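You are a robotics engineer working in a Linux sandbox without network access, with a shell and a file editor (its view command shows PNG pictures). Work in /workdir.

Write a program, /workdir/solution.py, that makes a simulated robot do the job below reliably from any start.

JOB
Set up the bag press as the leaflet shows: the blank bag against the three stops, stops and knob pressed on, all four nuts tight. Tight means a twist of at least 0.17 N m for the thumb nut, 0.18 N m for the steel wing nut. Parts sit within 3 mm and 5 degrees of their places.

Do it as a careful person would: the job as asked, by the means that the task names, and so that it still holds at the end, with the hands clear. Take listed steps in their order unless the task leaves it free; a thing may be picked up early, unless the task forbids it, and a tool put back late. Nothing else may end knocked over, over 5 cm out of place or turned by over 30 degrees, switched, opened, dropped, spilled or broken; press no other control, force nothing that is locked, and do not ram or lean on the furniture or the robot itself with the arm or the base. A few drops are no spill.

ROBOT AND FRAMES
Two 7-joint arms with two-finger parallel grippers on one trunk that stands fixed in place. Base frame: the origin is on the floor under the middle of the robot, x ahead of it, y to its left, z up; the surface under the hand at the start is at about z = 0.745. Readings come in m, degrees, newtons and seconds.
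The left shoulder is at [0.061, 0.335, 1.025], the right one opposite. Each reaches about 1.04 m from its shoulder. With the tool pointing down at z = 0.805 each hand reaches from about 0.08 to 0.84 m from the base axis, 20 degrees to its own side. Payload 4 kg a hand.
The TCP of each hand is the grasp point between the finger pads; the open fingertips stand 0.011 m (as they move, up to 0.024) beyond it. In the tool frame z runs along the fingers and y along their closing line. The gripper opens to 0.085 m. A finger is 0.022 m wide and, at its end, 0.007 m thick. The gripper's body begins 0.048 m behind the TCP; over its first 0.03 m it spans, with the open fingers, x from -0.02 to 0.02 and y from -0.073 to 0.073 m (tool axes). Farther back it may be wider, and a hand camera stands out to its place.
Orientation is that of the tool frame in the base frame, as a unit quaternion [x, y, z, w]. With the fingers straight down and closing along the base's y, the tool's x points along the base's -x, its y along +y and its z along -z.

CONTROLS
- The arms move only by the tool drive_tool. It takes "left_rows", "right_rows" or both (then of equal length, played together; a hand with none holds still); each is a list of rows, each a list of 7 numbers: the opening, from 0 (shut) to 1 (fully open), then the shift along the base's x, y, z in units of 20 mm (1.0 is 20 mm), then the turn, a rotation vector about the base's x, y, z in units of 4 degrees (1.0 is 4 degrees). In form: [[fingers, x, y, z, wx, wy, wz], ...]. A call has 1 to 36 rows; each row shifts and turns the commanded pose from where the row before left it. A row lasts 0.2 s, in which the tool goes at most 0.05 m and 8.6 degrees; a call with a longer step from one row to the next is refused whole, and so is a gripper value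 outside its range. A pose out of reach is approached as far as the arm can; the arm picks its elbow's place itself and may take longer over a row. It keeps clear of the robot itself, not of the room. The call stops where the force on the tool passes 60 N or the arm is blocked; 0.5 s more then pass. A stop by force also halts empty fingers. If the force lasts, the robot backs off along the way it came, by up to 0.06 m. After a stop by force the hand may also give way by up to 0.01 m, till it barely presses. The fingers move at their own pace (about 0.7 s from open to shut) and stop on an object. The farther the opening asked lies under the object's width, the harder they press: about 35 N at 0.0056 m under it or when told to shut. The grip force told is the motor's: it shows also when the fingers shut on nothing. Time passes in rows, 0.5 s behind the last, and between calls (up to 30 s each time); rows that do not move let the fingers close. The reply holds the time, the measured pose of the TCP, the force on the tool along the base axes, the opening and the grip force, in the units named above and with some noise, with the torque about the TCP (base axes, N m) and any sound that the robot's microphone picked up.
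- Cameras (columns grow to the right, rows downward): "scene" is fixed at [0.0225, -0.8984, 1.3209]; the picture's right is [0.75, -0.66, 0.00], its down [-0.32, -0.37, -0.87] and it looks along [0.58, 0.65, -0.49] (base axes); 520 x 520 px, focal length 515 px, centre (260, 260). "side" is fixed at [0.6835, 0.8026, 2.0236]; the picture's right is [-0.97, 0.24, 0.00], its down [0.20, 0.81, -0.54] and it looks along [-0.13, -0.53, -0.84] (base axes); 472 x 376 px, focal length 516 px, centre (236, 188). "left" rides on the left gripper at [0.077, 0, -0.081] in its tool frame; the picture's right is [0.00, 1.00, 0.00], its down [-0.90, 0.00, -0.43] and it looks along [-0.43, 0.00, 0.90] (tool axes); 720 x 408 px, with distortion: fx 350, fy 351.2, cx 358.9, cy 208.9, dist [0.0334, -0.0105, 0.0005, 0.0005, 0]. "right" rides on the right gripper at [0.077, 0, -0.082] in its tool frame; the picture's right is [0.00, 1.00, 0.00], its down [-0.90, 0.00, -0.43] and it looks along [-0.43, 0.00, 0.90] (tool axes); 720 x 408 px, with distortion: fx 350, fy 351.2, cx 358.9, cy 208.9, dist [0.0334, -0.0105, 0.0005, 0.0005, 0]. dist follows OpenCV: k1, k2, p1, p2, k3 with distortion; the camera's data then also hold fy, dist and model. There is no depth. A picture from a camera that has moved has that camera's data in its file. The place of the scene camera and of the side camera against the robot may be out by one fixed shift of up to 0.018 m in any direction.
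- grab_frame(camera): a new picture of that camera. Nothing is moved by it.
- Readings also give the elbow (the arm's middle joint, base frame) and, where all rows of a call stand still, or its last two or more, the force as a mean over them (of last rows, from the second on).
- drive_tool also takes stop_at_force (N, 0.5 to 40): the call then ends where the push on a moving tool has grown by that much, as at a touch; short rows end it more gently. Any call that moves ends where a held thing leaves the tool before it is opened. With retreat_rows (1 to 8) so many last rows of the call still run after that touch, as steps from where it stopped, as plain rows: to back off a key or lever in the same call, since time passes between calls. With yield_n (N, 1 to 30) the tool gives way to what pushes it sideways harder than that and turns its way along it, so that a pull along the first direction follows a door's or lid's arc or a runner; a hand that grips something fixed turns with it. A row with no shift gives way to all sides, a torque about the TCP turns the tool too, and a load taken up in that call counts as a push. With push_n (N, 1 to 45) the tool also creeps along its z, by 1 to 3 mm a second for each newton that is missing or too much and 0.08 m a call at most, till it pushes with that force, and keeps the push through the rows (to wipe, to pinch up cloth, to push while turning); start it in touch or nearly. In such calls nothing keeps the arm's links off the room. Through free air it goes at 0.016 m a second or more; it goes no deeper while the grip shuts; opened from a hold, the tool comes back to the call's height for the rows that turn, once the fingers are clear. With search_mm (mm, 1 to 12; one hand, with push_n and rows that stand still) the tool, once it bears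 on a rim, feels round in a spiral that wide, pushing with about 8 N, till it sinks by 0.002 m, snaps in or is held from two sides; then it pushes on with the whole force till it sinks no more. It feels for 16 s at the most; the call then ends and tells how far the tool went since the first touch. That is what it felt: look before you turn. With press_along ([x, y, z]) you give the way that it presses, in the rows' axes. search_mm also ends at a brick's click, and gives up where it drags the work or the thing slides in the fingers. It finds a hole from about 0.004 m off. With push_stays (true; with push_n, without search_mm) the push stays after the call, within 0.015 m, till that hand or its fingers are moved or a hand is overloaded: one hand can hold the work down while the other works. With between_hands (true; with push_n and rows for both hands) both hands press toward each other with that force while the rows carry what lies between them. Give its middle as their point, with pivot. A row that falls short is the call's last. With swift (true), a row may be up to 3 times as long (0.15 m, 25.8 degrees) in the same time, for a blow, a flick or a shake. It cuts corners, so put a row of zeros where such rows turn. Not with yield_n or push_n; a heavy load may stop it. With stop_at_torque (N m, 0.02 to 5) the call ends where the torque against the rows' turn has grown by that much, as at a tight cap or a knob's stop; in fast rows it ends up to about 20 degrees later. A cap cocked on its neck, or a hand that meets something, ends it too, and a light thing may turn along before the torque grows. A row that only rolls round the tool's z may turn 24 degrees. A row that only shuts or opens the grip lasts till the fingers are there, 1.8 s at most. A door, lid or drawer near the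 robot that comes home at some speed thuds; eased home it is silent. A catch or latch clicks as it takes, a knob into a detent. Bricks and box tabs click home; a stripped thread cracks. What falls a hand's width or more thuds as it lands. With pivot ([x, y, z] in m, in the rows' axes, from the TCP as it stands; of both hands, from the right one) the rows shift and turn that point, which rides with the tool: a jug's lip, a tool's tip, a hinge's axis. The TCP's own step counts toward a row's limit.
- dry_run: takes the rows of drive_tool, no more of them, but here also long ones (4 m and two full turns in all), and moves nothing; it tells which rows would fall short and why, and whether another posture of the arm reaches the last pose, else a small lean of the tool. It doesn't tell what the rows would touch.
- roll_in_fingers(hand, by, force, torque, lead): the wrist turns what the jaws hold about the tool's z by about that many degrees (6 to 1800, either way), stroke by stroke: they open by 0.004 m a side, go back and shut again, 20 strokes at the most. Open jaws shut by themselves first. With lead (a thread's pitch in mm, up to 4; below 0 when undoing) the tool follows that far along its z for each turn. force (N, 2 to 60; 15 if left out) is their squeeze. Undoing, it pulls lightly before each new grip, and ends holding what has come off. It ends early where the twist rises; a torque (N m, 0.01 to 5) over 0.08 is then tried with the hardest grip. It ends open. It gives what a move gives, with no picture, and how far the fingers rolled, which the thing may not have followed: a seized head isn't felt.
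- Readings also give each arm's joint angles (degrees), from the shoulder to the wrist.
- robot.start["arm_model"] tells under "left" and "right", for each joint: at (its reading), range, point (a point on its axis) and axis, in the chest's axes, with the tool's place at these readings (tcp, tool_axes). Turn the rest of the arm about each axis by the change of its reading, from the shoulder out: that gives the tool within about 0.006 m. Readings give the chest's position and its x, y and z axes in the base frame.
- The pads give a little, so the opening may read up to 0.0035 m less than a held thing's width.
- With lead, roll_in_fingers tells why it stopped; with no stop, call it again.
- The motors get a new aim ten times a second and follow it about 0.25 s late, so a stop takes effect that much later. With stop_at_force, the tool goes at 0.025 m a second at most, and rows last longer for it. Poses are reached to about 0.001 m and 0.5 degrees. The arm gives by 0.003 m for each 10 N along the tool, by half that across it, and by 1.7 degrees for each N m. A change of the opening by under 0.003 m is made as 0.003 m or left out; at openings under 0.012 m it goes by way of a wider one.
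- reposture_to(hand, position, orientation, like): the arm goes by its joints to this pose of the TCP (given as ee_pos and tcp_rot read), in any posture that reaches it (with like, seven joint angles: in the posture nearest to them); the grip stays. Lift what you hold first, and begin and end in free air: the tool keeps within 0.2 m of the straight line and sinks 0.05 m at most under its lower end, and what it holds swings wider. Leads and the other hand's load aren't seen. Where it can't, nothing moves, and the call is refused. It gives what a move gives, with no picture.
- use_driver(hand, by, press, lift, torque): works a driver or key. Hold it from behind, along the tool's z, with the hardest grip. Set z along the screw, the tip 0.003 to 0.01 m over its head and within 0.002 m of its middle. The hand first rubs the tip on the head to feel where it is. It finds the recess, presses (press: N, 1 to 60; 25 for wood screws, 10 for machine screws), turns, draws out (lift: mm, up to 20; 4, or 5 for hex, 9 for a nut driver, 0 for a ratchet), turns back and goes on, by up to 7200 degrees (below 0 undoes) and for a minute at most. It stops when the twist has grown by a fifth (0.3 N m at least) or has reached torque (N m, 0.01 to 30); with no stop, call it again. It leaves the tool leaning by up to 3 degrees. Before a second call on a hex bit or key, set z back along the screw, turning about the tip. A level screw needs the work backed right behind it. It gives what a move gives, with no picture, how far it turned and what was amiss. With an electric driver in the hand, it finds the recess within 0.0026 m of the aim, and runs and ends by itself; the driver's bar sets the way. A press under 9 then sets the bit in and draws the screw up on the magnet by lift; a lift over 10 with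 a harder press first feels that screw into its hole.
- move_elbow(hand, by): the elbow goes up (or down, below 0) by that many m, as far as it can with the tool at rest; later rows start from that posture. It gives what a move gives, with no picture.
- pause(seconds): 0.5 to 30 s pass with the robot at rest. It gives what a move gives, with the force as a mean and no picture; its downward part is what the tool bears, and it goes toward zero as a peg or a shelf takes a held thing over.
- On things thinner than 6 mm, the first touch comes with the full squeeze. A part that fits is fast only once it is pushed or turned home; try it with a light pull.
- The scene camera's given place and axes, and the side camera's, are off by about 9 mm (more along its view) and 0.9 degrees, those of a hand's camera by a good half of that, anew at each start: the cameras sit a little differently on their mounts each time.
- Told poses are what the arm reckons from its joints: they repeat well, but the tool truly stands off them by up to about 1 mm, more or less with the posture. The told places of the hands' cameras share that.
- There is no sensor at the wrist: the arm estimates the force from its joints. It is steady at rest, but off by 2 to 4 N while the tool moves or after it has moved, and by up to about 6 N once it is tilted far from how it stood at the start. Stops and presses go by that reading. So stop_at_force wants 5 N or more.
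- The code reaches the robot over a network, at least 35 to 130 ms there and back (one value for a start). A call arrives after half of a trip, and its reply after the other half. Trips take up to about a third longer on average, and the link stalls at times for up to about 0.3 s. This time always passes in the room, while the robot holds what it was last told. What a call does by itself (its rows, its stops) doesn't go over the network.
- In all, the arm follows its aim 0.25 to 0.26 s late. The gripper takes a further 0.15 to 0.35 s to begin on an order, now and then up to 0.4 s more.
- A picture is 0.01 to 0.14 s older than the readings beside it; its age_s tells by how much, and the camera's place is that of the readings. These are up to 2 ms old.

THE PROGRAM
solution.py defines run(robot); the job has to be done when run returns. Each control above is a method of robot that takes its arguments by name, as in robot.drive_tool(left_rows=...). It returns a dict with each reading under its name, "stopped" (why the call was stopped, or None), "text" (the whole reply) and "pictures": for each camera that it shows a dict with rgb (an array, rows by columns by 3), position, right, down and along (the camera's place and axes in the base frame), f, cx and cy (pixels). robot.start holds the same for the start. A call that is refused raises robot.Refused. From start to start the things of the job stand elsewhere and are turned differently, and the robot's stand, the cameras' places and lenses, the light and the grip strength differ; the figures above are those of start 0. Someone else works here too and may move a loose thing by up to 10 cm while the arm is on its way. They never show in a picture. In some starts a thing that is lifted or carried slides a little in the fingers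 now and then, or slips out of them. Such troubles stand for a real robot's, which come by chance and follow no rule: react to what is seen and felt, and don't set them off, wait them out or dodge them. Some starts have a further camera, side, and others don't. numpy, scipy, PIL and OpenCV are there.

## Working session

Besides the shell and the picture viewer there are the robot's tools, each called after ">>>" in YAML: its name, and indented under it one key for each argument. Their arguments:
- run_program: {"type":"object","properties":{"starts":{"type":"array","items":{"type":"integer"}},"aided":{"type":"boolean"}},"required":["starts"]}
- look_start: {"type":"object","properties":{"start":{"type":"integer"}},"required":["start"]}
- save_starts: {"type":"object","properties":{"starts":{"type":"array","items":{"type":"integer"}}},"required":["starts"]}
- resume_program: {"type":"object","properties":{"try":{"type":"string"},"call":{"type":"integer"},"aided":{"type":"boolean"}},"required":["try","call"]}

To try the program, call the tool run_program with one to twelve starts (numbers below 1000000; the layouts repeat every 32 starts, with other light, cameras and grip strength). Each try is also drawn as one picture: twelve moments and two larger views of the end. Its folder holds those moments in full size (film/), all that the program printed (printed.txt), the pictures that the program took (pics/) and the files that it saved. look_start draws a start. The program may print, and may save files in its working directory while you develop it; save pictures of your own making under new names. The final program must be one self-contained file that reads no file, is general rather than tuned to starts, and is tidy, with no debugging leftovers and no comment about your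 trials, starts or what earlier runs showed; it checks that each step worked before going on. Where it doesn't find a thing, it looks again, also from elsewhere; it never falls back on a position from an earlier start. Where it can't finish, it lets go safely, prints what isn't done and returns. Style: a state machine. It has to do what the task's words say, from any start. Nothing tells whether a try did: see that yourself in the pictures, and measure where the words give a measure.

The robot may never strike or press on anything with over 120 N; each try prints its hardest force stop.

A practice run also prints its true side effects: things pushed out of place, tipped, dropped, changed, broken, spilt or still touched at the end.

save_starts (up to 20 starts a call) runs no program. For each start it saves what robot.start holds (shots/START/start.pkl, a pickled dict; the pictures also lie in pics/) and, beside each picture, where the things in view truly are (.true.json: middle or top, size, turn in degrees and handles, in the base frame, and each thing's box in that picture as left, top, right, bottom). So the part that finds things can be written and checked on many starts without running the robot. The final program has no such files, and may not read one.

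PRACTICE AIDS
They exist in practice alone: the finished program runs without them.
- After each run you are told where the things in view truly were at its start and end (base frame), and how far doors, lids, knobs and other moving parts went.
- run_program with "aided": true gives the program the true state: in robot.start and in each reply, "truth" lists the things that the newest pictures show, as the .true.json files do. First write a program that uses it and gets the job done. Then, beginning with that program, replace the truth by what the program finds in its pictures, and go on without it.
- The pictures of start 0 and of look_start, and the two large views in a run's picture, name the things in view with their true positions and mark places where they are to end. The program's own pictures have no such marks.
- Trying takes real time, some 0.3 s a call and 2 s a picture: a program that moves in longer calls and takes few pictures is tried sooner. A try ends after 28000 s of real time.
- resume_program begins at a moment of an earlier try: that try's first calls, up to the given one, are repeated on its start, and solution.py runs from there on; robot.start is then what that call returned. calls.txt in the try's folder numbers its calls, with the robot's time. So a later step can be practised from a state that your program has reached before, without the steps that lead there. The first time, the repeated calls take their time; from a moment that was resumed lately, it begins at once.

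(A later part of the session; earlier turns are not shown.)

```bash
cd /workdir && sed -n 346,690p src/h_job.py
```

```text
    # ------------------------------------------------------------ states: moving a part

    def grasp(self):
        """Makes sure from just above that the part is still there, takes it and lifts it."""
        arm, thing, transfer = self.arm, self.thing, self.transfer
        tool = transfer.start @ transfer.take
        back = way_out(tool)
        self.go(tool.shifted(0.035 * back), transfer.first_opening)
        views = self.world.dress([arm.look()], thing)
        seen = fit(views, thing.shape, transfer.start, (2, 2, 0.02, 0.02, 0.02, 1), (6, 4, 3, 2))
        log("pregrasp", (seen(thing.shape.centre) - thing.place) / MM, rotation_vector(seen.R @ transfer.start.R.T), edge_support(views, thing.shape, seen), edge_score(views, thing.shape, seen))  #DEV
        show("pregrasp", views[0], (thing.shape, seen))  #DEV
        if thing.kind is not BAG:
            if edge_score(views, thing.shape, seen) < 0.35:
                raise Trouble("it has been moved")
            tool = seen @ transfer.take
        if not (arm.move(tool.shifted(0.03 * back)) and arm.move(tool, pace=0.005, stop_at_force=12)):
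            raise Trouble("the fingers met something on their way down")
        arm.set_opening(0 if transfer.rough else max(0, transfer.width - 8 * MM))
        log("gripped", arm.opening, transfer.width, (arm.pose.inv @ tool).p / MM)  #DEV
        if transfer.rough:
            transfer.width = max(arm.opening, 8 * MM)
        if abs(arm.opening - transfer.width + MM) > 3.5 * MM:
            raise Trouble("the fingers did not shut on it")
        thing.in_hand = Pose((arm.pose.inv @ tool).p * (1, 0, 1)) @ transfer.hold.inv
        self.holding = True
        arm.move(arm.aim.raised(0.045), pace=0.012)
        self.check_hold()
        return self.carry

    def sight_held(self, view):
        """Finds how the part sits in the fingers: as it was taken, unless the picture clearly shows that it slid."""
        thing = self.thing
        expected, axes = view.hand @ thing.in_hand, view.hand.R
        pose = fit([view], thing.shape, expected, (1, 0.05, 0.02, 0.02, 0.1, 0.02), (5, 3, 2, 2), axes)
        starts = [expected.turned(turn(axes[:, 1], angle), view.hand.p).shifted(-drop * Z) for angle in (-8, 0, 8) for drop in (0, 4 * MM)]
        slid = max((fit([view], thing.shape, start, (5, 0.05, 5, 0.05, 10, 0.05), (10, 6, 4, 3, 2, 2), axes) for start in starts),
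                   key=lambda it: edge_score([view], thing.shape, it))
        scores = [edge_score([view], thing.shape, it) for it in (pose, slid)]
        log("held", *[(axes.T @ (it(thing.shape.centre) - expected(thing.shape.centre)) / MM, axes.T @ rotation_vector(it.R @ expected.R.T)) for it in (pose, slid)], scores)  #DEV
        clearly = scores[1] > scores[0] + 0.1 + 0.2 * ramp(distance(slid, pose), 4 * MM, 1.5 * MM)
        thing.in_hand = view.hand.inv @ (slid if clearly else pose)
        show("held", view, (thing.shape, view.hand @ thing.in_hand))  #DEV
        if max(scores) < 0.25:
            raise Trouble("it has twisted in the fingers")

    def carry(self):
        """Brings the part near its target, and looks at both."""
        arm, thing, transfer, step = self.arm, self.thing, self.transfer, self.step
        self.target = transfer.goal
        above = (self.target @ thing.in_hand.inv).raised(0.018 + step.entry * transfer.final)
        blind = thing.kind in (BAG, SCREEN) or not transfer.final
        base = self.world.one(step.base)
        self.go(above if blind else hover_pose(self.world, arm, thing, above, base.pose((step.pins or base.shape).points)))
        self.check_hold()
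        if thing.kind is BAG:
            return self.lay_bag
        view = arm.look()
        if not transfer.rough:
            self.sight_held(view)
        if not transfer.final:
            step.stagings += 1
            return self.set_down
        thing.pose = view.hand @ thing.in_hand
        if not blind:
            self.target = self.sight_base([view]) @ self.target
        return self.seat

    def set_down(self):
        """Lowers the part onto the mat, for a new grip or for the other hand."""
        tool = self.target @ self.thing.in_hand.inv
        self.go(tool.raised(0.015))
        self.check_hold()
        self.arm.move(tool.raised(-0.5 * MM), pace=0.004, stop_at_force=10)
        log("set down", (self.arm.pose.p - tool.p) / MM, self.arm.reply["stopped"])  #DEV
        self.release()
        self.obstacle = None
        return self.choose

    def seat(self):
        """Lowers the part onto its pins or into its place; where it bears on a rim, it feels for the way in."""
        arm, step, tool = self.arm, self.step, self.target @ self.thing.in_hand.inv
        above = tool.raised(step.entry + 0.01)
        self.go(above)
        self.check_hold()
        arm.move(above)
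        if step.kind is SCREEN:
            tool = self.lead_in(tool)
        for attempt in range(5):
            height = arm.pose.p[2] - tool.p[2]
            if attempt == 0 or height > step.entry + 3 * MM:
                arm.move(tool.raised(-0.006), pace=0.0025, stop_at_force=7)
            else:
                arm.feel_down(12)
            log("seat", (arm.pose.p - tool.p) / MM, rotation_vector(arm.pose.R @ tool.R.T), arm.force, (arm.reply["stopped"] or "")[:50])  #DEV
            self.check_hold()
            if arm.pose.p[2] - tool.p[2] < step.perch + 1.5 * MM:
                self.release()
                return self.fasten
            if np.linalg.norm((arm.pose.p - tool.p)[:2]) > 8 * MM:
                break
        raise Trouble("it does not go down")

    def lead_in(self, tool):
        """Brings the screen in with its far edge low, till it nudges the bar back; returns the tool's pose for seating it."""
        across, away = self.target.R[:, 0], self.target.R[:, 1]
        tilted = tool.turned(turn(across, -4.5), self.target((0, 0.095, 0)))
        self.arm.move(tilted.shifted(0.022 * Z - 3 * MM * away), pace=0.004, swing=1.5)
        if not self.arm.move(tilted.shifted(0.012 * Z - 3 * MM * away), pace=0.003, stop_at_force=8):
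            raise Trouble("it meets something on its way in")
        tool = tool.shifted(MM * away)
        self.arm.move(tilted.shifted(0.012 * Z + MM * away), tool.raised(0.012), pace=0.002, swing=1.5)
        return tool

    def release(self):
        arm = self.arm
        self.thing.pose, self.holding = arm.pose @ self.thing.in_hand, False
        arm.set_opening(self.transfer.last_opening)
        if not arm.move(arm.aim.shifted(0.04 * way_out(arm.aim)), pace=0.015):
            arm.take_pose_as_aim()

    def lay_bag(self):
        """Stands the bag just behind the front stops, and lowers it onto its back with the far finger."""
        arm, bag = self.arm, self.thing
        tool, foot = self.target @ bag.in_hand.inv, self.target((0, -57.5 * MM, 0))
        across = self.goal.R[:, 0]
        leaning = tool.turned(turn(across, -10), foot)
        arm.move(tool, leaning, pace=0.006, swing=3)
        self.holding = False
        arm.set_opening(0.022)
        top = self.target((0, 57.5 * MM, 0))
        tips = leaning((0, 0, fingertip(0.022) - 0.014))
        along = (tips - top) @ across * across
        arc = [Pose(foot + turn(across, -angle) @ (top - foot) + along - 0.011 * self.goal.R[:, 1] - (fingertip(0.022) - 0.014) * tool.R[:, 2], tool.R)
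               for angle in range(20, 61, 5)]
        arm.move(*arc, pace=0.008, swing=3)
        arm.move(arm.aim.shifted(0.02 * self.goal.R[:, 1]), arm.aim.shifted(0.025 * self.goal.R[:, 1] + 0.04 * Z), pace=0.006)
        bag.pose = self.goal.shifted(3 * MM * across)
        return self.align_bag

    # ------------------------------------------------------------ states: making a part fast

    def fasten(self):
        return {STOP: self.press, KNOB: self.press, THUMB_NUT: self.screw_thumb_nut, WING_NUT: self.screw_wing_nut,
                BAG: self.align_bag}.get(self.step.kind, self.check)

    def press(self):
        """Presses the part home with the shut fingertips, listening for its snap."""
        thing = self.thing
        top = np.r_[thing.pose.p[:2], self.goal(thing.shape.corners)[:, 2].max()]
        stance = fingertip_stance(self.world, self.favouring(self.arm, 1), top, thing)
        if not stance:
            raise Trouble("no hand can press it")
        arm, pose = stance
        self.use(arm)
        self.go(pose.raised(0.015), 0)
        self.descend(pose.raised(0.014), pose.raised(-0.045), 40, 0.003)
        snapped, left = "snap" in arm.reply["text"], arm.pose.p[2] - pose.p[2]
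        log("pressed", (arm.pose.p - pose.p) / MM, arm.force, snapped)  #DEV
        arm.move(pose.raised(0.03))
        if abs(left) > (3 if snapped else 1.2) * MM:
            raise Trouble("it is not home")
        thing.pose = Pose(np.r_[thing.pose.p[:2], self.goal.p[2]], self.goal.R)
        return self.check

    def begin_strokes(self, height, opening, carried):
        """Strokes round the nut as it will sit in the end, and how far above that it is now."""
        nut = self.thing
        rise = np.clip(nut.pose.p[2] - self.goal.p[2], 0, self.step.perch)
        nut.pose = placed(*nut.pose.p[:2], self.goal.p[2], nut.pose.yaw)
        strokes = plan_strokes(self.world, self.favouring(self.arm, 1), nut, height, opening, carried)
        if not strokes:
            raise Trouble("no hand can turn it")
        log("strokes", strokes.arm.side, strokes.lean, strokes.first, strokes.last, rise / MM)  #DEV
        self.use(strokes.arm)
        return strokes, rise

    def screw_thumb_nut(self):
        """Turns the nut with the hardest grip, stroke by stroke, till the fingers slip on it."""
        strokes, rise = self.begin_strokes(6.5 * MM, 0.034, True)
        arm, first, last, tight = self.arm, strokes.first, strokes.last, 0
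        self.go(strokes.at(first, rise + 0.03), 0.034)
        if not self.descend(strokes.at(first, rise + 0.028), strokes.at(first, rise), 12, 0.005):
            raise Trouble("the fingers met something on their way down")
        while rise > -5 * THREAD_PITCH:
            arm.set_opening(0.015)
            if abs(arm.opening - 0.023) > 3 * MM:
                raise Trouble("the fingers did not shut on it")
            strokes.sweep(first, last, max(rise, 0))
            log("stroke", rise / MM, (arm.pose.p - arm.aim.p) / MM, arm.force, arm.torque)  #DEV
            twist = arm.let_go(0.034)
            log("   twist", twist)  #DEV
            tight += twist > 0.17
            if tight == 2:
                arm.move(arm.aim.raised(0.04), pace=0.015)
                return self.check
            rise -= (first - last) / 360 * THREAD_PITCH
            strokes.sweep(last, first, max(rise, 0))
        raise Trouble("it does not get tight")

    def screw_wing_nut(self):
        """Drives the wings round between the nearly shut fingers, half a turn a time, till the twist rises."""
        strokes, rise = self.begin_strokes(10 * MM, 0.047, False)
        arm, wings, last = self.arm, self.thing.pose.yaw, strokes.last + 15

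        def entry():
            return strokes.first - (strokes.first - wings) % 180

        yaw = entry()
        self.go(strokes.at(yaw, rise + 0.035), 0.03)
        if not self.descend(strokes.at(yaw, rise + 0.033), strokes.at(yaw, rise), 12, 0.005):
            raise Trouble("the fingers met something on their way down")
        while rise > -5 * THREAD_PITCH:
            arm.set_opening(0.02)
            if arm.opening > 0.026:
                raise Trouble("the wings lie across the fingers")
            through = strokes.sweep(yaw, last, max(rise, 0), rise < 2.3 * MM, stop_at_torque=0.4)
            log("stroke", rise / MM, yaw, arm.yaw, (arm.pose.p - arm.aim.p) / MM, arm.force, arm.torque, (arm.reply["stopped"] or "")[:60])  #DEV
            for _ in range(0 if through else 5):
                if arm.torque[2] < 0.42:
                    arm.move(strokes.at(arm.yaw - 3, max(rise, 0)))
                    log("   on", arm.torque[2], arm.opening)  #DEV
            rise -= max(yaw - arm.yaw - 35, 0) / 360 * THREAD_PITCH
            wings, twist = arm.yaw + 35, arm.let_go(0.047)
            log("   twist", twist)  #DEV
            if twist > 0.26:
                arm.move(arm.aim.raised(0.04), pace=0.015)
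                self.thing.pose = placed(*self.thing.pose.p, wings)
                return self.check
            strokes.sweep(arm.yaw, entry(), max(rise, 0))
            yaw = entry()
        raise Trouble("it does not get tight")

    def align_bag(self):
        """Measures the gaps between the bag and the three stops."""
        world, bag = self.world, self.thing
        views = self.look_at(self.goal.p, 0.3, 0, bag)
        world.track_stops(views)
        views = world.dress(views, bag)
        starts = [slid_onto_edges(views, [bag.shape], pose, 0.018) for pose in (placed(*bag.pose.p[:2], PLATE_LEVEL, bag.pose.yaw), self.goal)]
        seen = best(sighting(views, BAG, fit(views, bag.shape, start, (4, 4, 0.05, 0.02, 0.02, 4), (8, 5, 3, 2, 2))) for start in starts)
        log("bag", (self.goal.inv @ seen.pose).p / MM, (self.goal.inv @ seen.pose).yaw, seen.rating)  #DEV
        show("bag", views[0], (bag.shape, seen.pose), (THREE_STOPS_SHAPE, world.plate.pose))  #DEV
        if seen.rating < SURE:
            raise Trouble("it does not lie flat on the plate")
        bag.pose = seen.pose
        return self.nudge_bag if self.bag_gaps().max() > (1 + 0.15 * self.step.nudges) * MM else self.next_step

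    def bag_gaps(self):
        """How far the bag stands off the left stop and off the two front stops."""
        moved = (self.goal.inv @ self.thing.pose)(BAG_CONTACTS) - BAG_CONTACTS
        return moved[(0, 1, 2), (0, 1, 1)]

    def nudge_bag(self):
        """Closes the widest gap: the shut fingertips push the bag's opposite edge, no farther than the gap is wide."""
        bag, gaps, pad = self.thing, self.bag_gaps(), 6.65 * MM
        self.step.nudges += 1
        if gaps.argmax() == 0:
            inward, edges = -X, [(145, y, 0) for y in (0, -20, 20)]
        else:
            inward, edges = -Y, [(x, 57.5, 0) for x in ((-20, -137), (-20, 99))[gaps.argmax() - 1]]
        for edge in np.multiply(edges, MM):
            start = bag.pose(edge - (pad + 2 * MM) * inward)
            reach = self.goal.R @ inward * ((edge - self.goal.inv(start)) @ inward - pad + 0.5 * MM)
            stance = fingertip_stance(self.world, self.favouring(self.arm, 2), start, bag, reach=reach)
            if stance and self.step.nudges < MOST_NUDGES:
                arm, pose = stance
                self.use(arm)
                self.go(pose.raised(0.015), 0)
                arm.move(pose.raised(0.014), pose.raised(-2 * MM), pace=0.004)
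                pose = pose.raised(arm.pose.p[2] - pose.p[2] - 0.2 * MM)
                arm.move(pose, pose.shifted(reach), pace=0.002)
                log("nudged", reach / MM, (arm.pose.p - arm.aim.p) / MM, (pose.p[2] - stance[1].p[2]) / MM, arm.force)  #DEV
                arm.move(pose.shifted(reach - 2 * MM * unit(reach)), pose.raised(0.03), pace=0.01)
                return self.align_bag
        raise Trouble("it does not come to lie against the stops")

    # ------------------------------------------------------------ states: checking, recovering, ending

    def check(self):
        """Looks whether the part sits at its place; if not, it finds out how else the part lies."""
        thing = self.thing
        views = self.look_at(thing.place, 0.15 + thing.shape.radius, None, thing)
        if not self.sight_in_place(views):
            self.lost = None if self.world.spot_again(views, thing) else thing
            self.plate_in_doubt = True
            raise Trouble("it does not sit at its place")
        return self.next_step

    def next_step(self):
        thing, goal = self.thing, self.goal
        self.plate_in_doubt |= np.linalg.norm((thing.pose.p - goal.p)[:2]) > 3 * MM
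        thing.pose = placed(*goal.p, thing.pose.yaw if thing.kind is WING_NUT else goal.yaw)
        thing.base, self.obstacle = self.world.one(self.step.base), None
        self.steps.pop(0)
        return self.choose

    def track_plate(self):
        """Looks whether the plate has been shifted."""
        self.plate_in_doubt = False
        self.world.track_plate(self.look_at(self.world.plate.pose.p, 0.36, None, *self.world.all(BAG, SCREEN)))
        return self.choose

    def recover(self):
        """Frees the hand, setting down what it holds, so that the step can begin anew."""
        arm, thing = self.arm, self.thing
        if not self.world.all(PINS):
            return self.survey if self.world.plate else self.find_plate
        if thing:
            thing.troubles += 1
        self.plate_in_doubt |= self.step.troubles % 3 == 2
        arm.take_pose_as_aim()
        if self.holding:
            arm.move(arm.aim.raised(0.05), pace=0.015)
            self.check_hold()
            self.target = plan_putting_aside(self.world, arm, thing)
            if self.target:
                return self.set_down
            return self.give_up
        if self.world.clearance(hand_boxes(arm.opening), arm.pose) < 0.01:
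            arm.set_opening(min(arm.opening + 2 * PLAY, FULL_OPENING))
            arm.move(arm.aim.raised(0.04), pace=0.015)
        return self.choose

    def give_up(self):
        """Lets go of what is held where it touches down, and tells what is not done."""
        print("Not done:", ", ".join(step.kind.name for step in self.steps))
        if self.holding:
            self.arm.move(self.arm.aim.raised(MAT_LEVEL - self.arm.aim.p[2]), pace=0.005, stop_at_force=8)
            self.release()
        if self.arm:
            self.park()

    def finish(self):
        self.park()
        print("The bag press is set up.")


def run(robot):
    job = Job(robot)
    job.run(job.find_plate)
```

```bash
cd /workdir && cat src/f_world.py
```

```text
# ---------------------------------------------------------------- what is known of the bench

RESTING, FREE = (6, 6, 0.8, 0.7, 0.7, 15), (6, 6, 5, 15, 15, 15)
DOUBTFUL, SURE = 0.6, 0.85
BENCH, BAG_CORNER = (-570, 570, -215, 380), (-480, -180, 20, 290)
BENCH_FRONT = -0.306
STANDING = Pose((0, 0, 0.061), turn(X, 93))


def best(things):
    return max(things, key=lambda thing: thing.rating, default=None)


def nearest_resting(kind, pose):
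    """The resting that is most like this pose, and the thing's own direction that points up in it."""
    ways = [(resting, same.R.T @ resting.R[2]) for resting in kind.restings for same in kind.same]
    return min(ways, key=lambda way: angle_between(way[1], pose.R[2]))


class World:
    """The things found so far, each where it was last seen."""

    def __init__(self):
        self.things, self.hunches = [], []
        self.plate = self.mat = None

    def all(self, *kinds):
        return [thing for thing in self.things if thing.kind in kinds]

    def one(self, kind):
        return self.plate if kind is PLATE else self.all(kind)[0]

    def loose(self, *kinds):
        return [thing for thing in self.all(*kinds) if not thing.base]

    def others(self, *things):
        return [thing for thing in self.things if thing not in things]

    def forget(self, *things):
        self.things = self.others(*things)

    def without(self, *things):
        world = copy.copy(self)
        world.forget(*things)
        return world

    def riders(self, base):
        """The base with all that is fitted to it."""
        return [base] + [rider for thing in self.things if thing.base is base for rider in self.riders(thing)]

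    def shift(self, base, motion):
        for thing in self.riders(base):
            thing.pose = motion @ thing.pose

    def missing(self, kind):
        return len(self.all(kind)) < kind.count

    def open_hunches(self):
        """The unclear patches that could be a part that is still missing."""
        return [hunch for hunch in self.hunches if any(map(self.missing, hunch[1]))]

    def area(self, x0, x1, y0, y1, z, cell):
        """A chart of this part of the bench, given in mm in the plate's frame."""
        corners = self.plate.pose(box(x0, x1, y0, y1, 0, 0) * MM)
        return Chart(corners.min(0), corners.max(0), z, cell)

    def ground(self, points, *but):
        """The height of the bench, the mat, the plate or the screen under the points."""
        level = np.full(len(points), BENCH_LEVEL)
        for surface in (self.mat, self.plate):
            inside = (np.abs(surface.pose.inv(points)[:, :2]) < surface.shape.corners[:, :2].max(0)).all(1)
            level[inside] = surface.pose.p[2]
        for screen in self.all(SCREEN):
            if screen not in but and screen.pose.tilt < 5:
                beyond_mesh = (np.abs(screen.pose.inv(points)[:, :2]) - (0.08, 0.075)).max(1)
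                level = np.where(beyond_mesh < 0.02, screen.pose.p[2] + 0.02 * (beyond_mesh > 0), level)
        return level

    def levels(self, place, reach):
        """The heights on which a thing near this place may lie."""
        return sorted(set(self.ground(place + lathe([(0, 0), (reach, 0)], sides=8))))

    def dress(self, views, *but):
        """The views, knowing of all things but these."""
        for view in views:
            view.surfaces = [surface for surface in (self.mat, self.plate) if surface]
        return [view.among(self.others(*but)) for view in views]

    def overlap(self, thing, *but):
        """The share of the thing that would lie inside other things."""
        points = thing.pose(thing.shape.points)
        inside = points[:, 2] < self.ground(points, thing, *but) - 4 * MM
        for other in self.others(thing, *but):
            if np.linalg.norm(other.place - thing.place) < other.shape.radius + thing.shape.radius:
                inside |= other.shape.contains(other.pose.inv(points), -0.5 * MM)
        return inside.mean()

    def clearance(self, boxes, pose, *but, enough=0.02):
        """How far these boxes stay from the ground and from all things but these."""
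        corners, back = pose(box_corners(boxes)), pose.inv
        gap = min(enough, (corners[:, 2] - self.ground(corners, *self.all(SCREEN))).min())
        things = [self.plate] + self.others(*but)
        roughly = box_gaps(back([thing.place for thing in things]), boxes) - [thing.shape.radius for thing in things]
        for thing in itertools.compress(things, roughly < gap):
            gap = min(gap, box_gaps((back @ thing.pose)(thing.shape.points), boxes).min(),
                      thing.shape.gaps(thing.pose.inv(corners)).min())
        return gap

    def has_room(self, thing, pose):
        """Whether the thing could stand here, on one level and clear of all else."""
        return (np.ptp(self.ground(pose(thing.shape.corners), thing)) < MM
                and self.clearance(thing.shape.boxes, pose.raised(0.02), thing) > 6 * MM
                and self.overlap(Thing(thing.kind, pose), thing) == 0)

    def nearest_obstacle(self, thing):
        """The loose part that crowds this one most, or None."""
        def room(other):
            points = other.pose(other.shape.points)
            apart = np.linalg.norm(points[:, :2] - thing.place[:2], axis=1) - (points[:, 2] - thing.place[2])
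            return apart.min() + 0.03 * other.troubles

        return min((other for other in self.loose(SQUEEGEE, BAR, *SMALL_KINDS) if other is not thing and room(other) < 0.08),
                   key=room, default=None)

    def free_spots(self, thing, wishes, highest=PLATE_LEVEL):
        """For each wished place, a level spot near it with room for the thing."""
        chart = self.area(*BENCH, 0, 5 * MM)
        level = self.ground(chart.grid.reshape(-1, 3), *self.all(SCREEN)).reshape(chart.shape).astype(np.float32)
        free = ((cv2.dilate(level, None) == cv2.erode(level, None)) & (level > MAT_LEVEL - MM) & (level < highest + MM)).astype(np.uint8)
        for other in self.others(thing):
            for piece in other.shape.pieces:
                cells = (other.pose(piece)[:, :2] - chart.low) / chart.cell
                cv2.fillConvexPoly(free, cv2.convexHull(np.round(cells[:, ::-1]).astype(np.int32)), 0)
        room = cv2.distanceTransform(free, cv2.DIST_L2, 3) * chart.cell - min(thing.shape.radius, 0.05)
        costs = [np.linalg.norm(chart.grid[..., :2] - wish[:2], axis=2) / 0.1 + 3 * ramp(room, 0.06, 0.01) + 9 * (room < 0.01)
                 for wish in wishes]
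        cells = {np.unravel_index(cost.argmin(), chart.shape) for cost in costs}
        return [np.r_[chart.grid[cell][:2], level[cell]] for cell in sorted(cells)]

    # ------------------------------------------------------------ small parts

    def likeliest(self, sightings):
        """The sightings in order: first the one that is best borne out, explains most, and lies as things do."""
        most = max(thing.evidence for thing in sightings) + 1

        def likelihood(thing):
            resting, up = nearest_resting(thing.kind, thing.pose)
            on_a_step = len(self.levels(thing.place, thing.shape.radius)) > 1
            propped = ramp(angle_between(up, thing.pose.R[2]), 2, 6) * (0.03 if on_a_step else 0.1)
            return (thing.rating + 0.3 * np.log((thing.evidence + 1) / most) + 0.08 * (resting is thing.kind.restings[0])
                    - propped - self.overlap(thing))

        return sorted(sightings, key=likelihood, reverse=True)

    def settle(self, thing, eye):
        """Slides the thing along the line of sight till it touches the ground; pictures tell its distance least well."""
        up = nearest_resting(thing.kind, thing.pose)[1]
        if angle_between(up, thing.pose.R[2]) < 4 and thing.kind in SMALL_KINDS:
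            thing.pose = thing.pose.turned(Rotation.align_vectors([Z], [thing.pose.R @ up])[0].as_matrix(), thing.place)
        points = thing.pose(thing.shape.points)
        gaps = [(points[:, 2] - self.ground(points + shift, thing)).min() for shift in lathe([(0, 0), (2 * MM, 0)], sides=4)]
        gap, sight = min(gaps, key=abs), unit(eye - thing.place)
        if abs(gap) < 5 * MM:
            thing.pose = thing.pose.shifted(-gap * sight / sight[2])

    def identify(self, views, kinds, place, thorough=False, hints=()):
        """The small part of one of these kinds that best explains what shows at this place."""
        views = nearest_views(views, place, 3)
        if not views:
            return None
        levels = self.levels(place, 0.015)

        def guesses(ways, count):
            ranked = {kind: silhouette_guesses(views, kind, place, ways(kind)) for kind in kinds}
            most = max(found[0][0] for found in ranked.values())
            return [(kind, pose) for kind in kinds for cover, pose in ranked[kind][:count] if cover >= min(0.6 * most, most)]

        found = [sighting(views, kind, fit(views[:2], kind.shape, pose, RESTING, (5, 3, 2)))
                 for kind, pose in guesses(lambda kind: [way.raised(z) for way in kind.restings for z in levels], 14)]
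        found += [sighting(views, thing.kind, fit(views, thing.shape, thing.pose, RESTING)) for thing in hints]
        found = self.likeliest(found)[:4]
        if len(views) > 1 and found[0].rating > 0.4:
            found += [sighting(views, thing.kind, fit(views, thing.shape, thing.pose, FREE, (5, 4, 3, 2, 2))) for thing in found]
            if thorough and best(found).rating < 1:
                found += [sighting(views, kind, fit(views, kind.shape, pose, FREE, (8, 6, 4, 3, 2, 2)))
                          for kind, pose in guesses(lambda kind: [way.raised(levels[0]) for way in kind.leanings], 40)]
        return self.likeliest(found)[0]

    def spot_small_parts(self, views, kinds, anywhere=False, patience=12):
        """Adds the missing parts of these kinds that the views clearly show; unclear patches become hunches."""
        flat = self.all(BAG, SCREEN) if anywhere else []
        chart, tried = self.area(*BENCH, MAT_LEVEL + 8 * MM, 1.5 * MM), [hunch[1:] for hunch in self.hunches]
        for tone, place in colour_patches(self.dress(views, *flat), chart, sorted({kind.tone for kind in kinds})):
            alike = lookalikes(tone)
            taken = any(np.linalg.norm((thing.place - place)[:2]) < thing.shape.radius for thing in self.all(*SMALL_KINDS))
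            again = any(alike == kinds_tried and np.linalg.norm((place - there)[:2]) < 0.012 for kinds_tried, there in tried)
            printed = not anywhere and any((np.abs(screen.pose.inv(place)[:2]) < 0.1).all() for screen in self.all(SCREEN))
            if taken or again or printed or not patience or not any(self.missing(kind) for kind in alike if kind in kinds):
                continue
            tried.append((alike, place))
            place = np.r_[place[:2], self.ground(place[None])[0] + 8 * MM]
            thing = self.identify(self.dress(views, *flat), alike, place)
            if not (thing and self.admit(thing, SURE)):
                self.hunches.append((thing.rating - 0.05 * len(self.hunches) if thing else 0.0, alike, place))
                patience -= 1

    def admit(self, thing, least):
        """Adds a sighting that is good enough; if there are then too many of its kind, the worst one goes."""
        if thing.rating < least or self.overlap(thing) > 0.2 or self.mat.pose.inv(thing.place)[1] < BENCH_FRONT:
            return False
        self.things.append(thing)
        self.forget(*sorted(self.all(thing.kind), key=lambda other: (bool(other.base), other.rating))[:-thing.kind.count])
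        return True

    # ------------------------------------------------------------ large things

    def sight(self, views, kind, pose, slack):
        """A sighting of a large thing near this pose."""
        near = clearest_views(self.dress(views), kind.shape, pose, 4 if kind.shape.radius < 0.2 else len(views))
        return sighting(near, kind, fit(near, kind.shape, pose, slack, (8, 5, 3, 2, 2)))

    def sight_large(self, views, kind, restings, area, yaws, count=5):
        """Sightings of a large thing that rests in one of these ways within the area."""
        found = []
        for resting in restings:
            points = resting(kind.shape.points)
            lengths = np.array([np.sum(np.abs(points[:, 2] - z) < 2 * MM) for z in points[:, 2]])
            height = points[lengths > 0.5 * lengths.max(), 2].max()
            middle = resting.inv(points[np.abs(points[:, 2] - height) < 2 * MM].mean(0))
            for pose in outline_candidates(self.dress(views), kind.shape, resting, height, area, yaws, count):
                for flip in (0, 180) if np.ptp(yaws) > 150 and kind is not SCREEN else (0,):
                    found.append(self.sight(views, kind, pose.turned(turn(Z, flip), pose(middle)), (8, 8, 0.3, 0.7, 0.7, 3)))
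        return found

    def pin_score(self, views, screen, pose):
        """How well the views show the screen's pin where this pose puts it."""
        pin = Shape(SCREEN_PINS, step=0.7)
        views = clearest_views(self.dress(views, screen), pin, pose, 4)
        return edge_score(views, pin, fit(views, pin, pose, (1, 1, 0.3, 0.01, 0.01, 0.01), (3, 2)))

    def spot_large(self, views, kind, area=BENCH, all_ways=False, hints=()):
        """Adds this large loose thing if the views show it within the area."""
        restings = kind.restings if kind is SQUEEGEE or all_ways and kind is not SCREEN else kind.restings[:1]
        yaws = range(0, 180, 2 if kind.shape.radius > 0.1 else 4)
        chart = self.area(*area, MAT_LEVEL, 2.5 * MM)
        if kind is BAG:
            yaw = round(self.plate.pose.yaw)
            found = self.sight_large(views, BAG, [STANDING], chart, range(yaw - 30, yaw + 31, 2))
            found += [self.sight(views, BAG, best(found).pose @ placed(x * MM), RESTING) for x in (-24, -12, 12, 24)]
        else:
            found = self.sight_large([view.among([self.plate]) for view in views], kind, restings, chart, yaws)
        if all_ways:
            found += self.sight_large(views, kind, restings, self.area(-150, 150, -150, 150, PLATE_LEVEL, 2.5 * MM), yaws)
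        found += [self.sight(views, kind, pose, slack) for pose in hints for slack in (RESTING, FREE)]
        thing = best(thing for thing in found if self.overlap(thing) < 0.15)
        if not thing or thing.rating < DOUBTFUL + 0.1 * (kind is BAR):
            return None
        if kind is SCREEN:
            thing.pose = max((thing.pose @ way for way in TWO_WAYS), key=lambda pose: self.pin_score(views, thing, pose))
        if kind is BAG and thing.pose.tilt > 60:
            self.things.append(Thing(BAG_STAND, placed(*thing.pose((0, -0.05, 0))[:2], MAT_LEVEL, thing.pose.yaw)))
        self.things.append(thing)
        return thing

    def spot_again(self, views, thing):
        """Looks for the thing at its last place; tells whether it is there, else it is forgotten."""
        self.forget(thing, *self.all(BAG_STAND) * (thing.kind is BAG and thing.pose.tilt > 60))
        if thing.kind in SMALL_KINDS:
            seen = self.spot_at(views, lookalikes(thing.kind.tone), thing.place, [thing])
        else:
            x, y, _ = self.plate.pose.inv(thing.place) / MM
            seen = self.spot_large(views, thing.kind, (x - 120, x + 120, y - 120, y + 120), thing.troubles > 0, [thing.pose])
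        if seen and seen.kind is thing.kind:
            thing.pose, thing.rating = seen.pose, seen.rating
            self.things = self.others(seen) + [thing]
        return thing in self.things

    def spot_at(self, views, kinds, place, hints=()):
        """Adds the small part that close views show at this place, and returns it."""
        thing = self.identify(self.dress(views), kinds, place, True, hints)
        if thing:
            self.settle(thing, np.mean([view.pose.p for view in views], 0))
        return thing if thing and self.admit(thing, SURE) else None

    def spot_plate(self, views):
        """Finds the plate roughly; till the mat and the leaflet are found, all the room behind it counts as taken."""
        middle = colour_peak(views, "green", Chart((0.1, -0.6), (1.1, 0.6), PLATE_LEVEL, 6 * MM), 0.29)
        plate = best(self.sight_large(views, PLATE, [placed(z=PLATE_THICKNESS)],
                                      Chart(middle - 0.05, middle + 0.05, MAT_LEVEL, 3 * MM), range(-120, -59, 2)))
        if plate and plate.rating > DOUBTFUL:
            self.plate = Thing(PLATE, placed(*plate.pose.p[:2], PLATE_LEVEL, plate.pose.yaw))
            self.mat = Thing(MAT, self.plate.pose.raised(-PLATE_THICKNESS))
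            self.things = [Thing(EASEL, self.mat.pose @ placed(x, 0.17)) for x in (-0.05, 0.05)]

    def plate_near(self, views, pose):
        """A sighting of the plate within a few centimetres of this pose."""
        near = clearest_views(views, PLATE_SHAPE, pose, 6)
        pose = fit(near, PLATE_SHAPE, pose, (15, 15, 0.05, 0.005, 0.005, 2), (14, 8, 5, 3))
        pose = slid_onto_edges(near, [PLATE_SHAPE, PINS_SHAPE], pose, 0.027)
        pose = fit(views, WHOLE_PLATE_SHAPE, pose, (2, 2, 0.05, 0.005, 0.005, 0.5), (3, 2, 2))
        return sighting(near, PLATE, placed(*pose.p[:2], PLATE_LEVEL, pose.yaw))

    def track_plate(self, views):
        """Finds where the plate has been shifted to; what is fitted to it has gone along."""
        yaw, middle = round(self.plate.pose.yaw), self.plate.pose.p[:2]
        found = [self.plate_near(self.dress(views, *self.all(PINS)), self.plate.pose)]
        if found[0].rating < SURE:
            views = self.dress(views, *self.riders(self.plate))
            chart = Chart(middle - 0.12, middle + 0.12, MAT_LEVEL, 3 * MM)
            found += [self.plate_near(views, pose) for pose in
                      outline_candidates(views, PLATE_SHAPE, placed(z=PLATE_THICKNESS), PLATE_THICKNESS, chart, range(yaw - 20, yaw + 21, 2), 3)]
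        seen = best(found)
        log("plate", (seen.pose.p - self.plate.pose.p) / MM, seen.pose.yaw - self.plate.pose.yaw, [it.rating for it in found])  #DEV
        if seen.rating > DOUBTFUL:
            self.shift(self.plate, seen.pose @ self.plate.pose.inv)

    def track_stops(self, views):
        """Puts the plate where the three stops on it show."""
        views = self.dress(views, *self.all(STOP, PINS, BAG))
        pose = slid_onto_edges(views, [THREE_STOPS_SHAPE], self.plate.pose, 0.01)
        pose = fit(views, THREE_STOPS_SHAPE, pose, (3, 3, 0.3, 0.01, 0.01, 1), (5, 3, 2, 2))
        self.shift(self.plate, placed(*pose.p[:2], PLATE_LEVEL, pose.yaw) @ self.plate.pose.inv)

    def spot_fixtures(self, views):
        """Finds the plate exactly, the mat under it and the leaflet's easel behind it."""
        self.things = []
        self.plate.pose = self.plate_near(views, self.plate.pose).pose
        yaw = round(self.plate.pose.yaw)
        mat = best(self.sight_large(views, MAT, [placed(z=MAT_THICKNESS)],
                                    self.area(-200, 200, -150, 200, BENCH_LEVEL, 3 * MM), range(yaw - 6, yaw + 7), 3))
        self.mat.pose = placed(*mat.pose.p[:2], MAT_LEVEL, mat.pose.yaw)
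        feet = outline_candidates(views, LEAFLET_SHAPE, Pose(), 3 * MM, self.area(-250, 250, 165, 330, MAT_LEVEL, 2.5 * MM),
                                  np.arange(yaw - 8, yaw + 8, 0.5), 3)
        near = clearest_views(views, LEAFLET_SHAPE, feet[0], 8)
        leaflet = best(sighting(near, LEAFLET, fit(near, LEAFLET_SHAPE, foot @ placed(x * MM), (10, 5, 0.3, 0.1, 0.1, 1), (12, 6, 3)))
                       for foot in feet for x in range(-60, 61, 12))
        self.things = [Thing(PINS, self.plate.pose), Thing(EASEL, leaflet.pose)]
        self.things[0].base = self.plate
        return min(mat.rating, leaflet.rating) > DOUBTFUL

    def spot_loose_things(self, views, kinds, all_ways=False):
        """Adds what is missing of these kinds, the large ones first."""
        for kind in kinds:
            if kind not in SMALL_KINDS and self.missing(kind):
                self.spot_large(views, kind, BAG_CORNER if kind is BAG and not all_ways else BENCH, all_ways)
        if any(self.missing(kind) for kind in kinds if kind in SMALL_KINDS):
            self.spot_small_parts(views, [kind for kind in kinds if kind in SMALL_KINDS], all_ways)
```

```bash
cd /workdir && grep -n "wing nut" -A12 runs/032_start163/log.txt | sed -n 1,140p | cut -c1-260; ls runs/032_start163 | head -30
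```

```text
27:      wing nut [359.2 -86.5 -10.8] 179.5 90.4 0.947
28:      wing nut [400.9 -100.5 -10.5] 163.2 91.2 1.091
29-   plate [0.545 -0.031 0.772] -90.0 hunches ()
30-choose stop #37 t81 v1 right
31-inspect stop #37 t81 v1 right
32-   inspect stop ([0.627 0.265 0.326] [0.41 -0.246 0.754] 6.7 0 1.155)
33-plan stop #41 t118 v2 right
34-   transfer right final 0.237 w 18.0 pick [0.41 -0.246 0.783] -38.3 [-0 0 0] put [0.546 0.104 0.801] 0.037 [0 -0 0]
35-grasp stop #41 t118 v2 right
36-   pregrasp [-0.402 -0.071 0] [0 -0 0.003] (53.0 78.8) 0.648
37-   gripped 0.018 0.018 [0.098 -0.263 -0.346]
38-carry stop #47 t128 v3 right
39-   held ([-0.612 -0.003 -0] [0 0.001 -0]) ([-0.023 -0.006 -0.758] [0.001 -1.059 0]) (0.633 0.657)
40-   base [1.081 -0.765 0] 0.996
--
336:      wing nut [358.0 -87.9 -10.8] 179.5 90.4 0.947
337:      wing nut [399.7 -101.9 -10.5] 163.2 91.2 1.091
338-      stop [-135.0 1.3 9.0] -90.0 0 1.155
339-      stop [-122.0 -68.2 9.0] -90.0 0 1.16
340-      stop [122.0 -68.2 9.0] -90.0 0 1.146
341-      rest [-83.0 -95.2 11.0] -90.0 0 1.238
342-      rest [83.0 -95.2 11.0] -90.0 0 1.114
343-      hinge block [-118.0 119.2 10.5] -90.0 0 1.348
344-      hinge block [118.0 119.2 10.5] -90.0 0 1.301
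345-      hinge bar [0 93.0 22.0] -90.0 0 1.04
346-      keeper [-118.0 119.0 25.5] -90.0 0 1.33
347-      keeper [118.0 119.0 25.5] -90.0 0 1.267
348-      thumb nut [-118.0 121.8 38.0] -90.0 0 1.231
349-      thumb nut [-84.3 33.4 8.5] 178.8 179.6 1.115
--
483:choose wing nut #669 t1373 v95 right
484:inspect wing nut #669 t1373 v95 right
485:   inspect wing nut False
486-   TROUBLE it is not where it was seen
487:recover wing nut #673 t1379 v96 right
488:choose wing nut #673 t1379 v96 right
489:search_nearby wing nut #673 t1379 v96 right
490-      plate's pins [-6.5 17.8 20.1] -90.1 0 0
491-      leaflet's easel [38.6 283.6 113.1] -89.9 0.079 0
492-      squeegee [299.1 234.0 14.6] 16.1 0.811 0.954
493-      holder [309.8 152.9 -9.1] 90.1 0.195 1.218
494-      knob [478.0 -189.9 -13.9] 1.298 1.786 1.225
495:      wing nut [401.4 -98.7 -10.5] 163.2 91.2 1.091
496-      stop [-135.0 1.3 9.0] -90.1 0 1.155
497-      stop [-122.0 -68.2 9.0] -90.1 0 1.16
498-      stop [122.0 -68.2 9.0] -90.1 0 1.146
499-      rest [-83.0 -95.2 11.0] -90.1 0 1.238
500-      rest [83.0 -95.2 11.0] -90.1 0 1.114
501-      hinge block [-118.0 119.2 10.5] -90.1 0 1.348
502-      hinge block [118.0 119.2 10.5] -90.1 0 1.301
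503-      hinge bar [0.829 94.7 22.0] -90.1 0 1.04
504-      keeper [-118.0 119.0 25.5] -90.1 0 1.33
505-      keeper [118.0 119.0 25.5] -90.1 0 1.267
506-      thumb nut [-118.0 121.8 38.0] -90.1 0 1.231
507-      thumb nut [118.0 121.8 38.0] -90.1 0 0.962
--
513:      wing nut [359.6 -86.5 -10.5] -0.865 90.1 1.085
514-   plate [0.544 -0.031 0.772] -90.1 hunches ()
515:choose wing nut #681 t1398 v96 right
516:inspect wing nut #681 t1398 v96 right
517:   inspect wing nut ([-0.571 0.623 -0.046] [0.456 -0.378 0.761] 0.45 90.0 0.928)
518:plan wing nut #685 t1403 v97 right
519-   transfer right STAGE 3.1 w 38.1 pick [0.456 -0.401 0.777] -89.6 [35.0 0.275 -0] put [0.483 -0.334 0.78] -89.6 [-48.0 -0.377 0]
520:grasp wing nut #685 t1403 v97 right
521-   pregrasp [-0.315 -1.248 -0] [-0 -0 -0.145] (107.1 166.6) 0.632
522-   gripped 0.03 0.038 [0.823 -0.454 3.2]
523-   TROUBLE the fingers did not shut on it
524:recover wing nut #690 t1414 v98 right
525-   MISS [0.2 1.3 -3.2] [-0.102 0.101 -0.053] [-0.8 0.1 -1.3] 
526:choose wing nut #692 t1417 v98 right
527:track_plate wing nut #692 t1417 v98 right
528-   MISS [1.332 -0.325 -3.6] [0.081 0.081 -0.162] [-0.2 1 -0.1] 
529-   plate [2.1 -1.49 0] -0.119 (1.187)
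530:choose wing nut #696 t1423 v98 right
531:inspect wing nut #696 t1423 v98 right
532:   inspect wing nut ([-2.3 0.939 -0.072] [0.446 -0.42 0.761] -16.7 90.0 0.891)
533:plan wing nut #700 t1429 v99 right
534-   transfer right STAGE 3.1 w 38.1 pick [0.439 -0.44 0.777] -106.7 [28.7 -8.6 0] put [0.558 -0.401 0.778] -106.7 [-50.8 15.2 0]
535:grasp wing nut #700 t1429 v99 right
536-   pregrasp [-0.537 -0.227 -0] [-0 -0 0.697] (105.1 167.6) 0.616
537-   STOPPED stopped in row 1 (right hand): the held thing left the tool
538-   gripped 0.03 0.038 [-0.233 0.151 3.5]
539-   TROUBLE the fingers did not shut on it
540:recover wing nut #705 t1441 v100 right
541:choose wing nut #707 t1445 v100 right
542:inspect wing nut #707 t1445 v100 right
543:   inspect wing nut ([1.707 0.807 0] [0.449 -0.419 0.761] -23.7 90.0 0.922)
544:plan wing nut #711 t1448 v101 right
545-   transfer right STAGE 3.1 w 38.1 pick [0.44 -0.439 0.777] -113.7 [27.5 -12.1 0] put [0.559 -0.402 0.778] -113.7 [-48.5 21.3 0]
546:grasp wing nut #711 t1448 v101 right
547-   pregrasp [-0.496 -0.317 -0] [-0 -0 0.437] (106.7 167.6) 0.626
548-   STOPPED stopped in row 1 (right hand): the held thing left the tool
549-   gripped 0.029 0.038 [-0.132 0.562 3.5]
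550-   TROUBLE the fingers did not shut on it
551:recover wing nut #716 t1461 v102 right
552:choose wing nut #718 t1464 v102 right
553:inspect wing nut #718 t1464 v102 right
554:   inspect wing nut ([-3.3 8.6 0] [0.459 -0.371 0.761] -28.9 90.0 1.008)
555:plan wing nut #722 t1468 v103 right
556-   transfer right STAGE 3.0 w 38.1 pick [0.448 -0.39 0.777] -118.9 [26.3 -14.5 0] put [0.48 -0.332 0.778] -118.9 [-46.4 25.6 0]
557:grasp wing nut #722 t1468 v103 right
558-   pregrasp [-0.85 -0.462 -0] [-0 -0 0.385] (110.6 167.6) 0.648
559-   STOPPED stopped in row 1 (right hand): the held thing left the tool
560-   gripped 0.03 0.038 [-0.15 0.45 3.4]
561-   TROUBLE the fingers did not shut on it
562:recover wing nut #727 t1477 v104 right
563:choose wing nut #729 t1480 v104 right
564:track_plate wing nut #729 t1480 v104 right
565-   plate [-0.137 -0.377 0] 0.006 (1.208)
566:choose wing nut #733 t1485 v104 right
567:inspect wing nut #733 t1485 v104 right
568:   inspect wing nut False
569-   TROUBLE it is not where it was seen
calls.txt
ck_0037.pkl
ck_0047.pkl
ck_0049.pkl
ck_0054.pkl
ck_0057.pkl
ck_0061.pkl
ck_0071.pkl
ck_0073.pkl
ck_0078.pkl
ck_0081.pkl
ck_0085.pkl
ck_0095.pkl
ck_0097.pkl
ck_0102.pkl
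ck_0105.pkl
ck_0109.pkl
ck_0120.pkl
ck_0122.pkl
ck_0128.pkl
ck_0132.pkl
ck_0143.pkl
ck_0145.pkl
ck_0150.pkl
ck_0154.pkl
ck_0164.pkl
ck_0167.pkl
ck_0172.pkl
ck_0176.pkl
ck_0186.pkl
```

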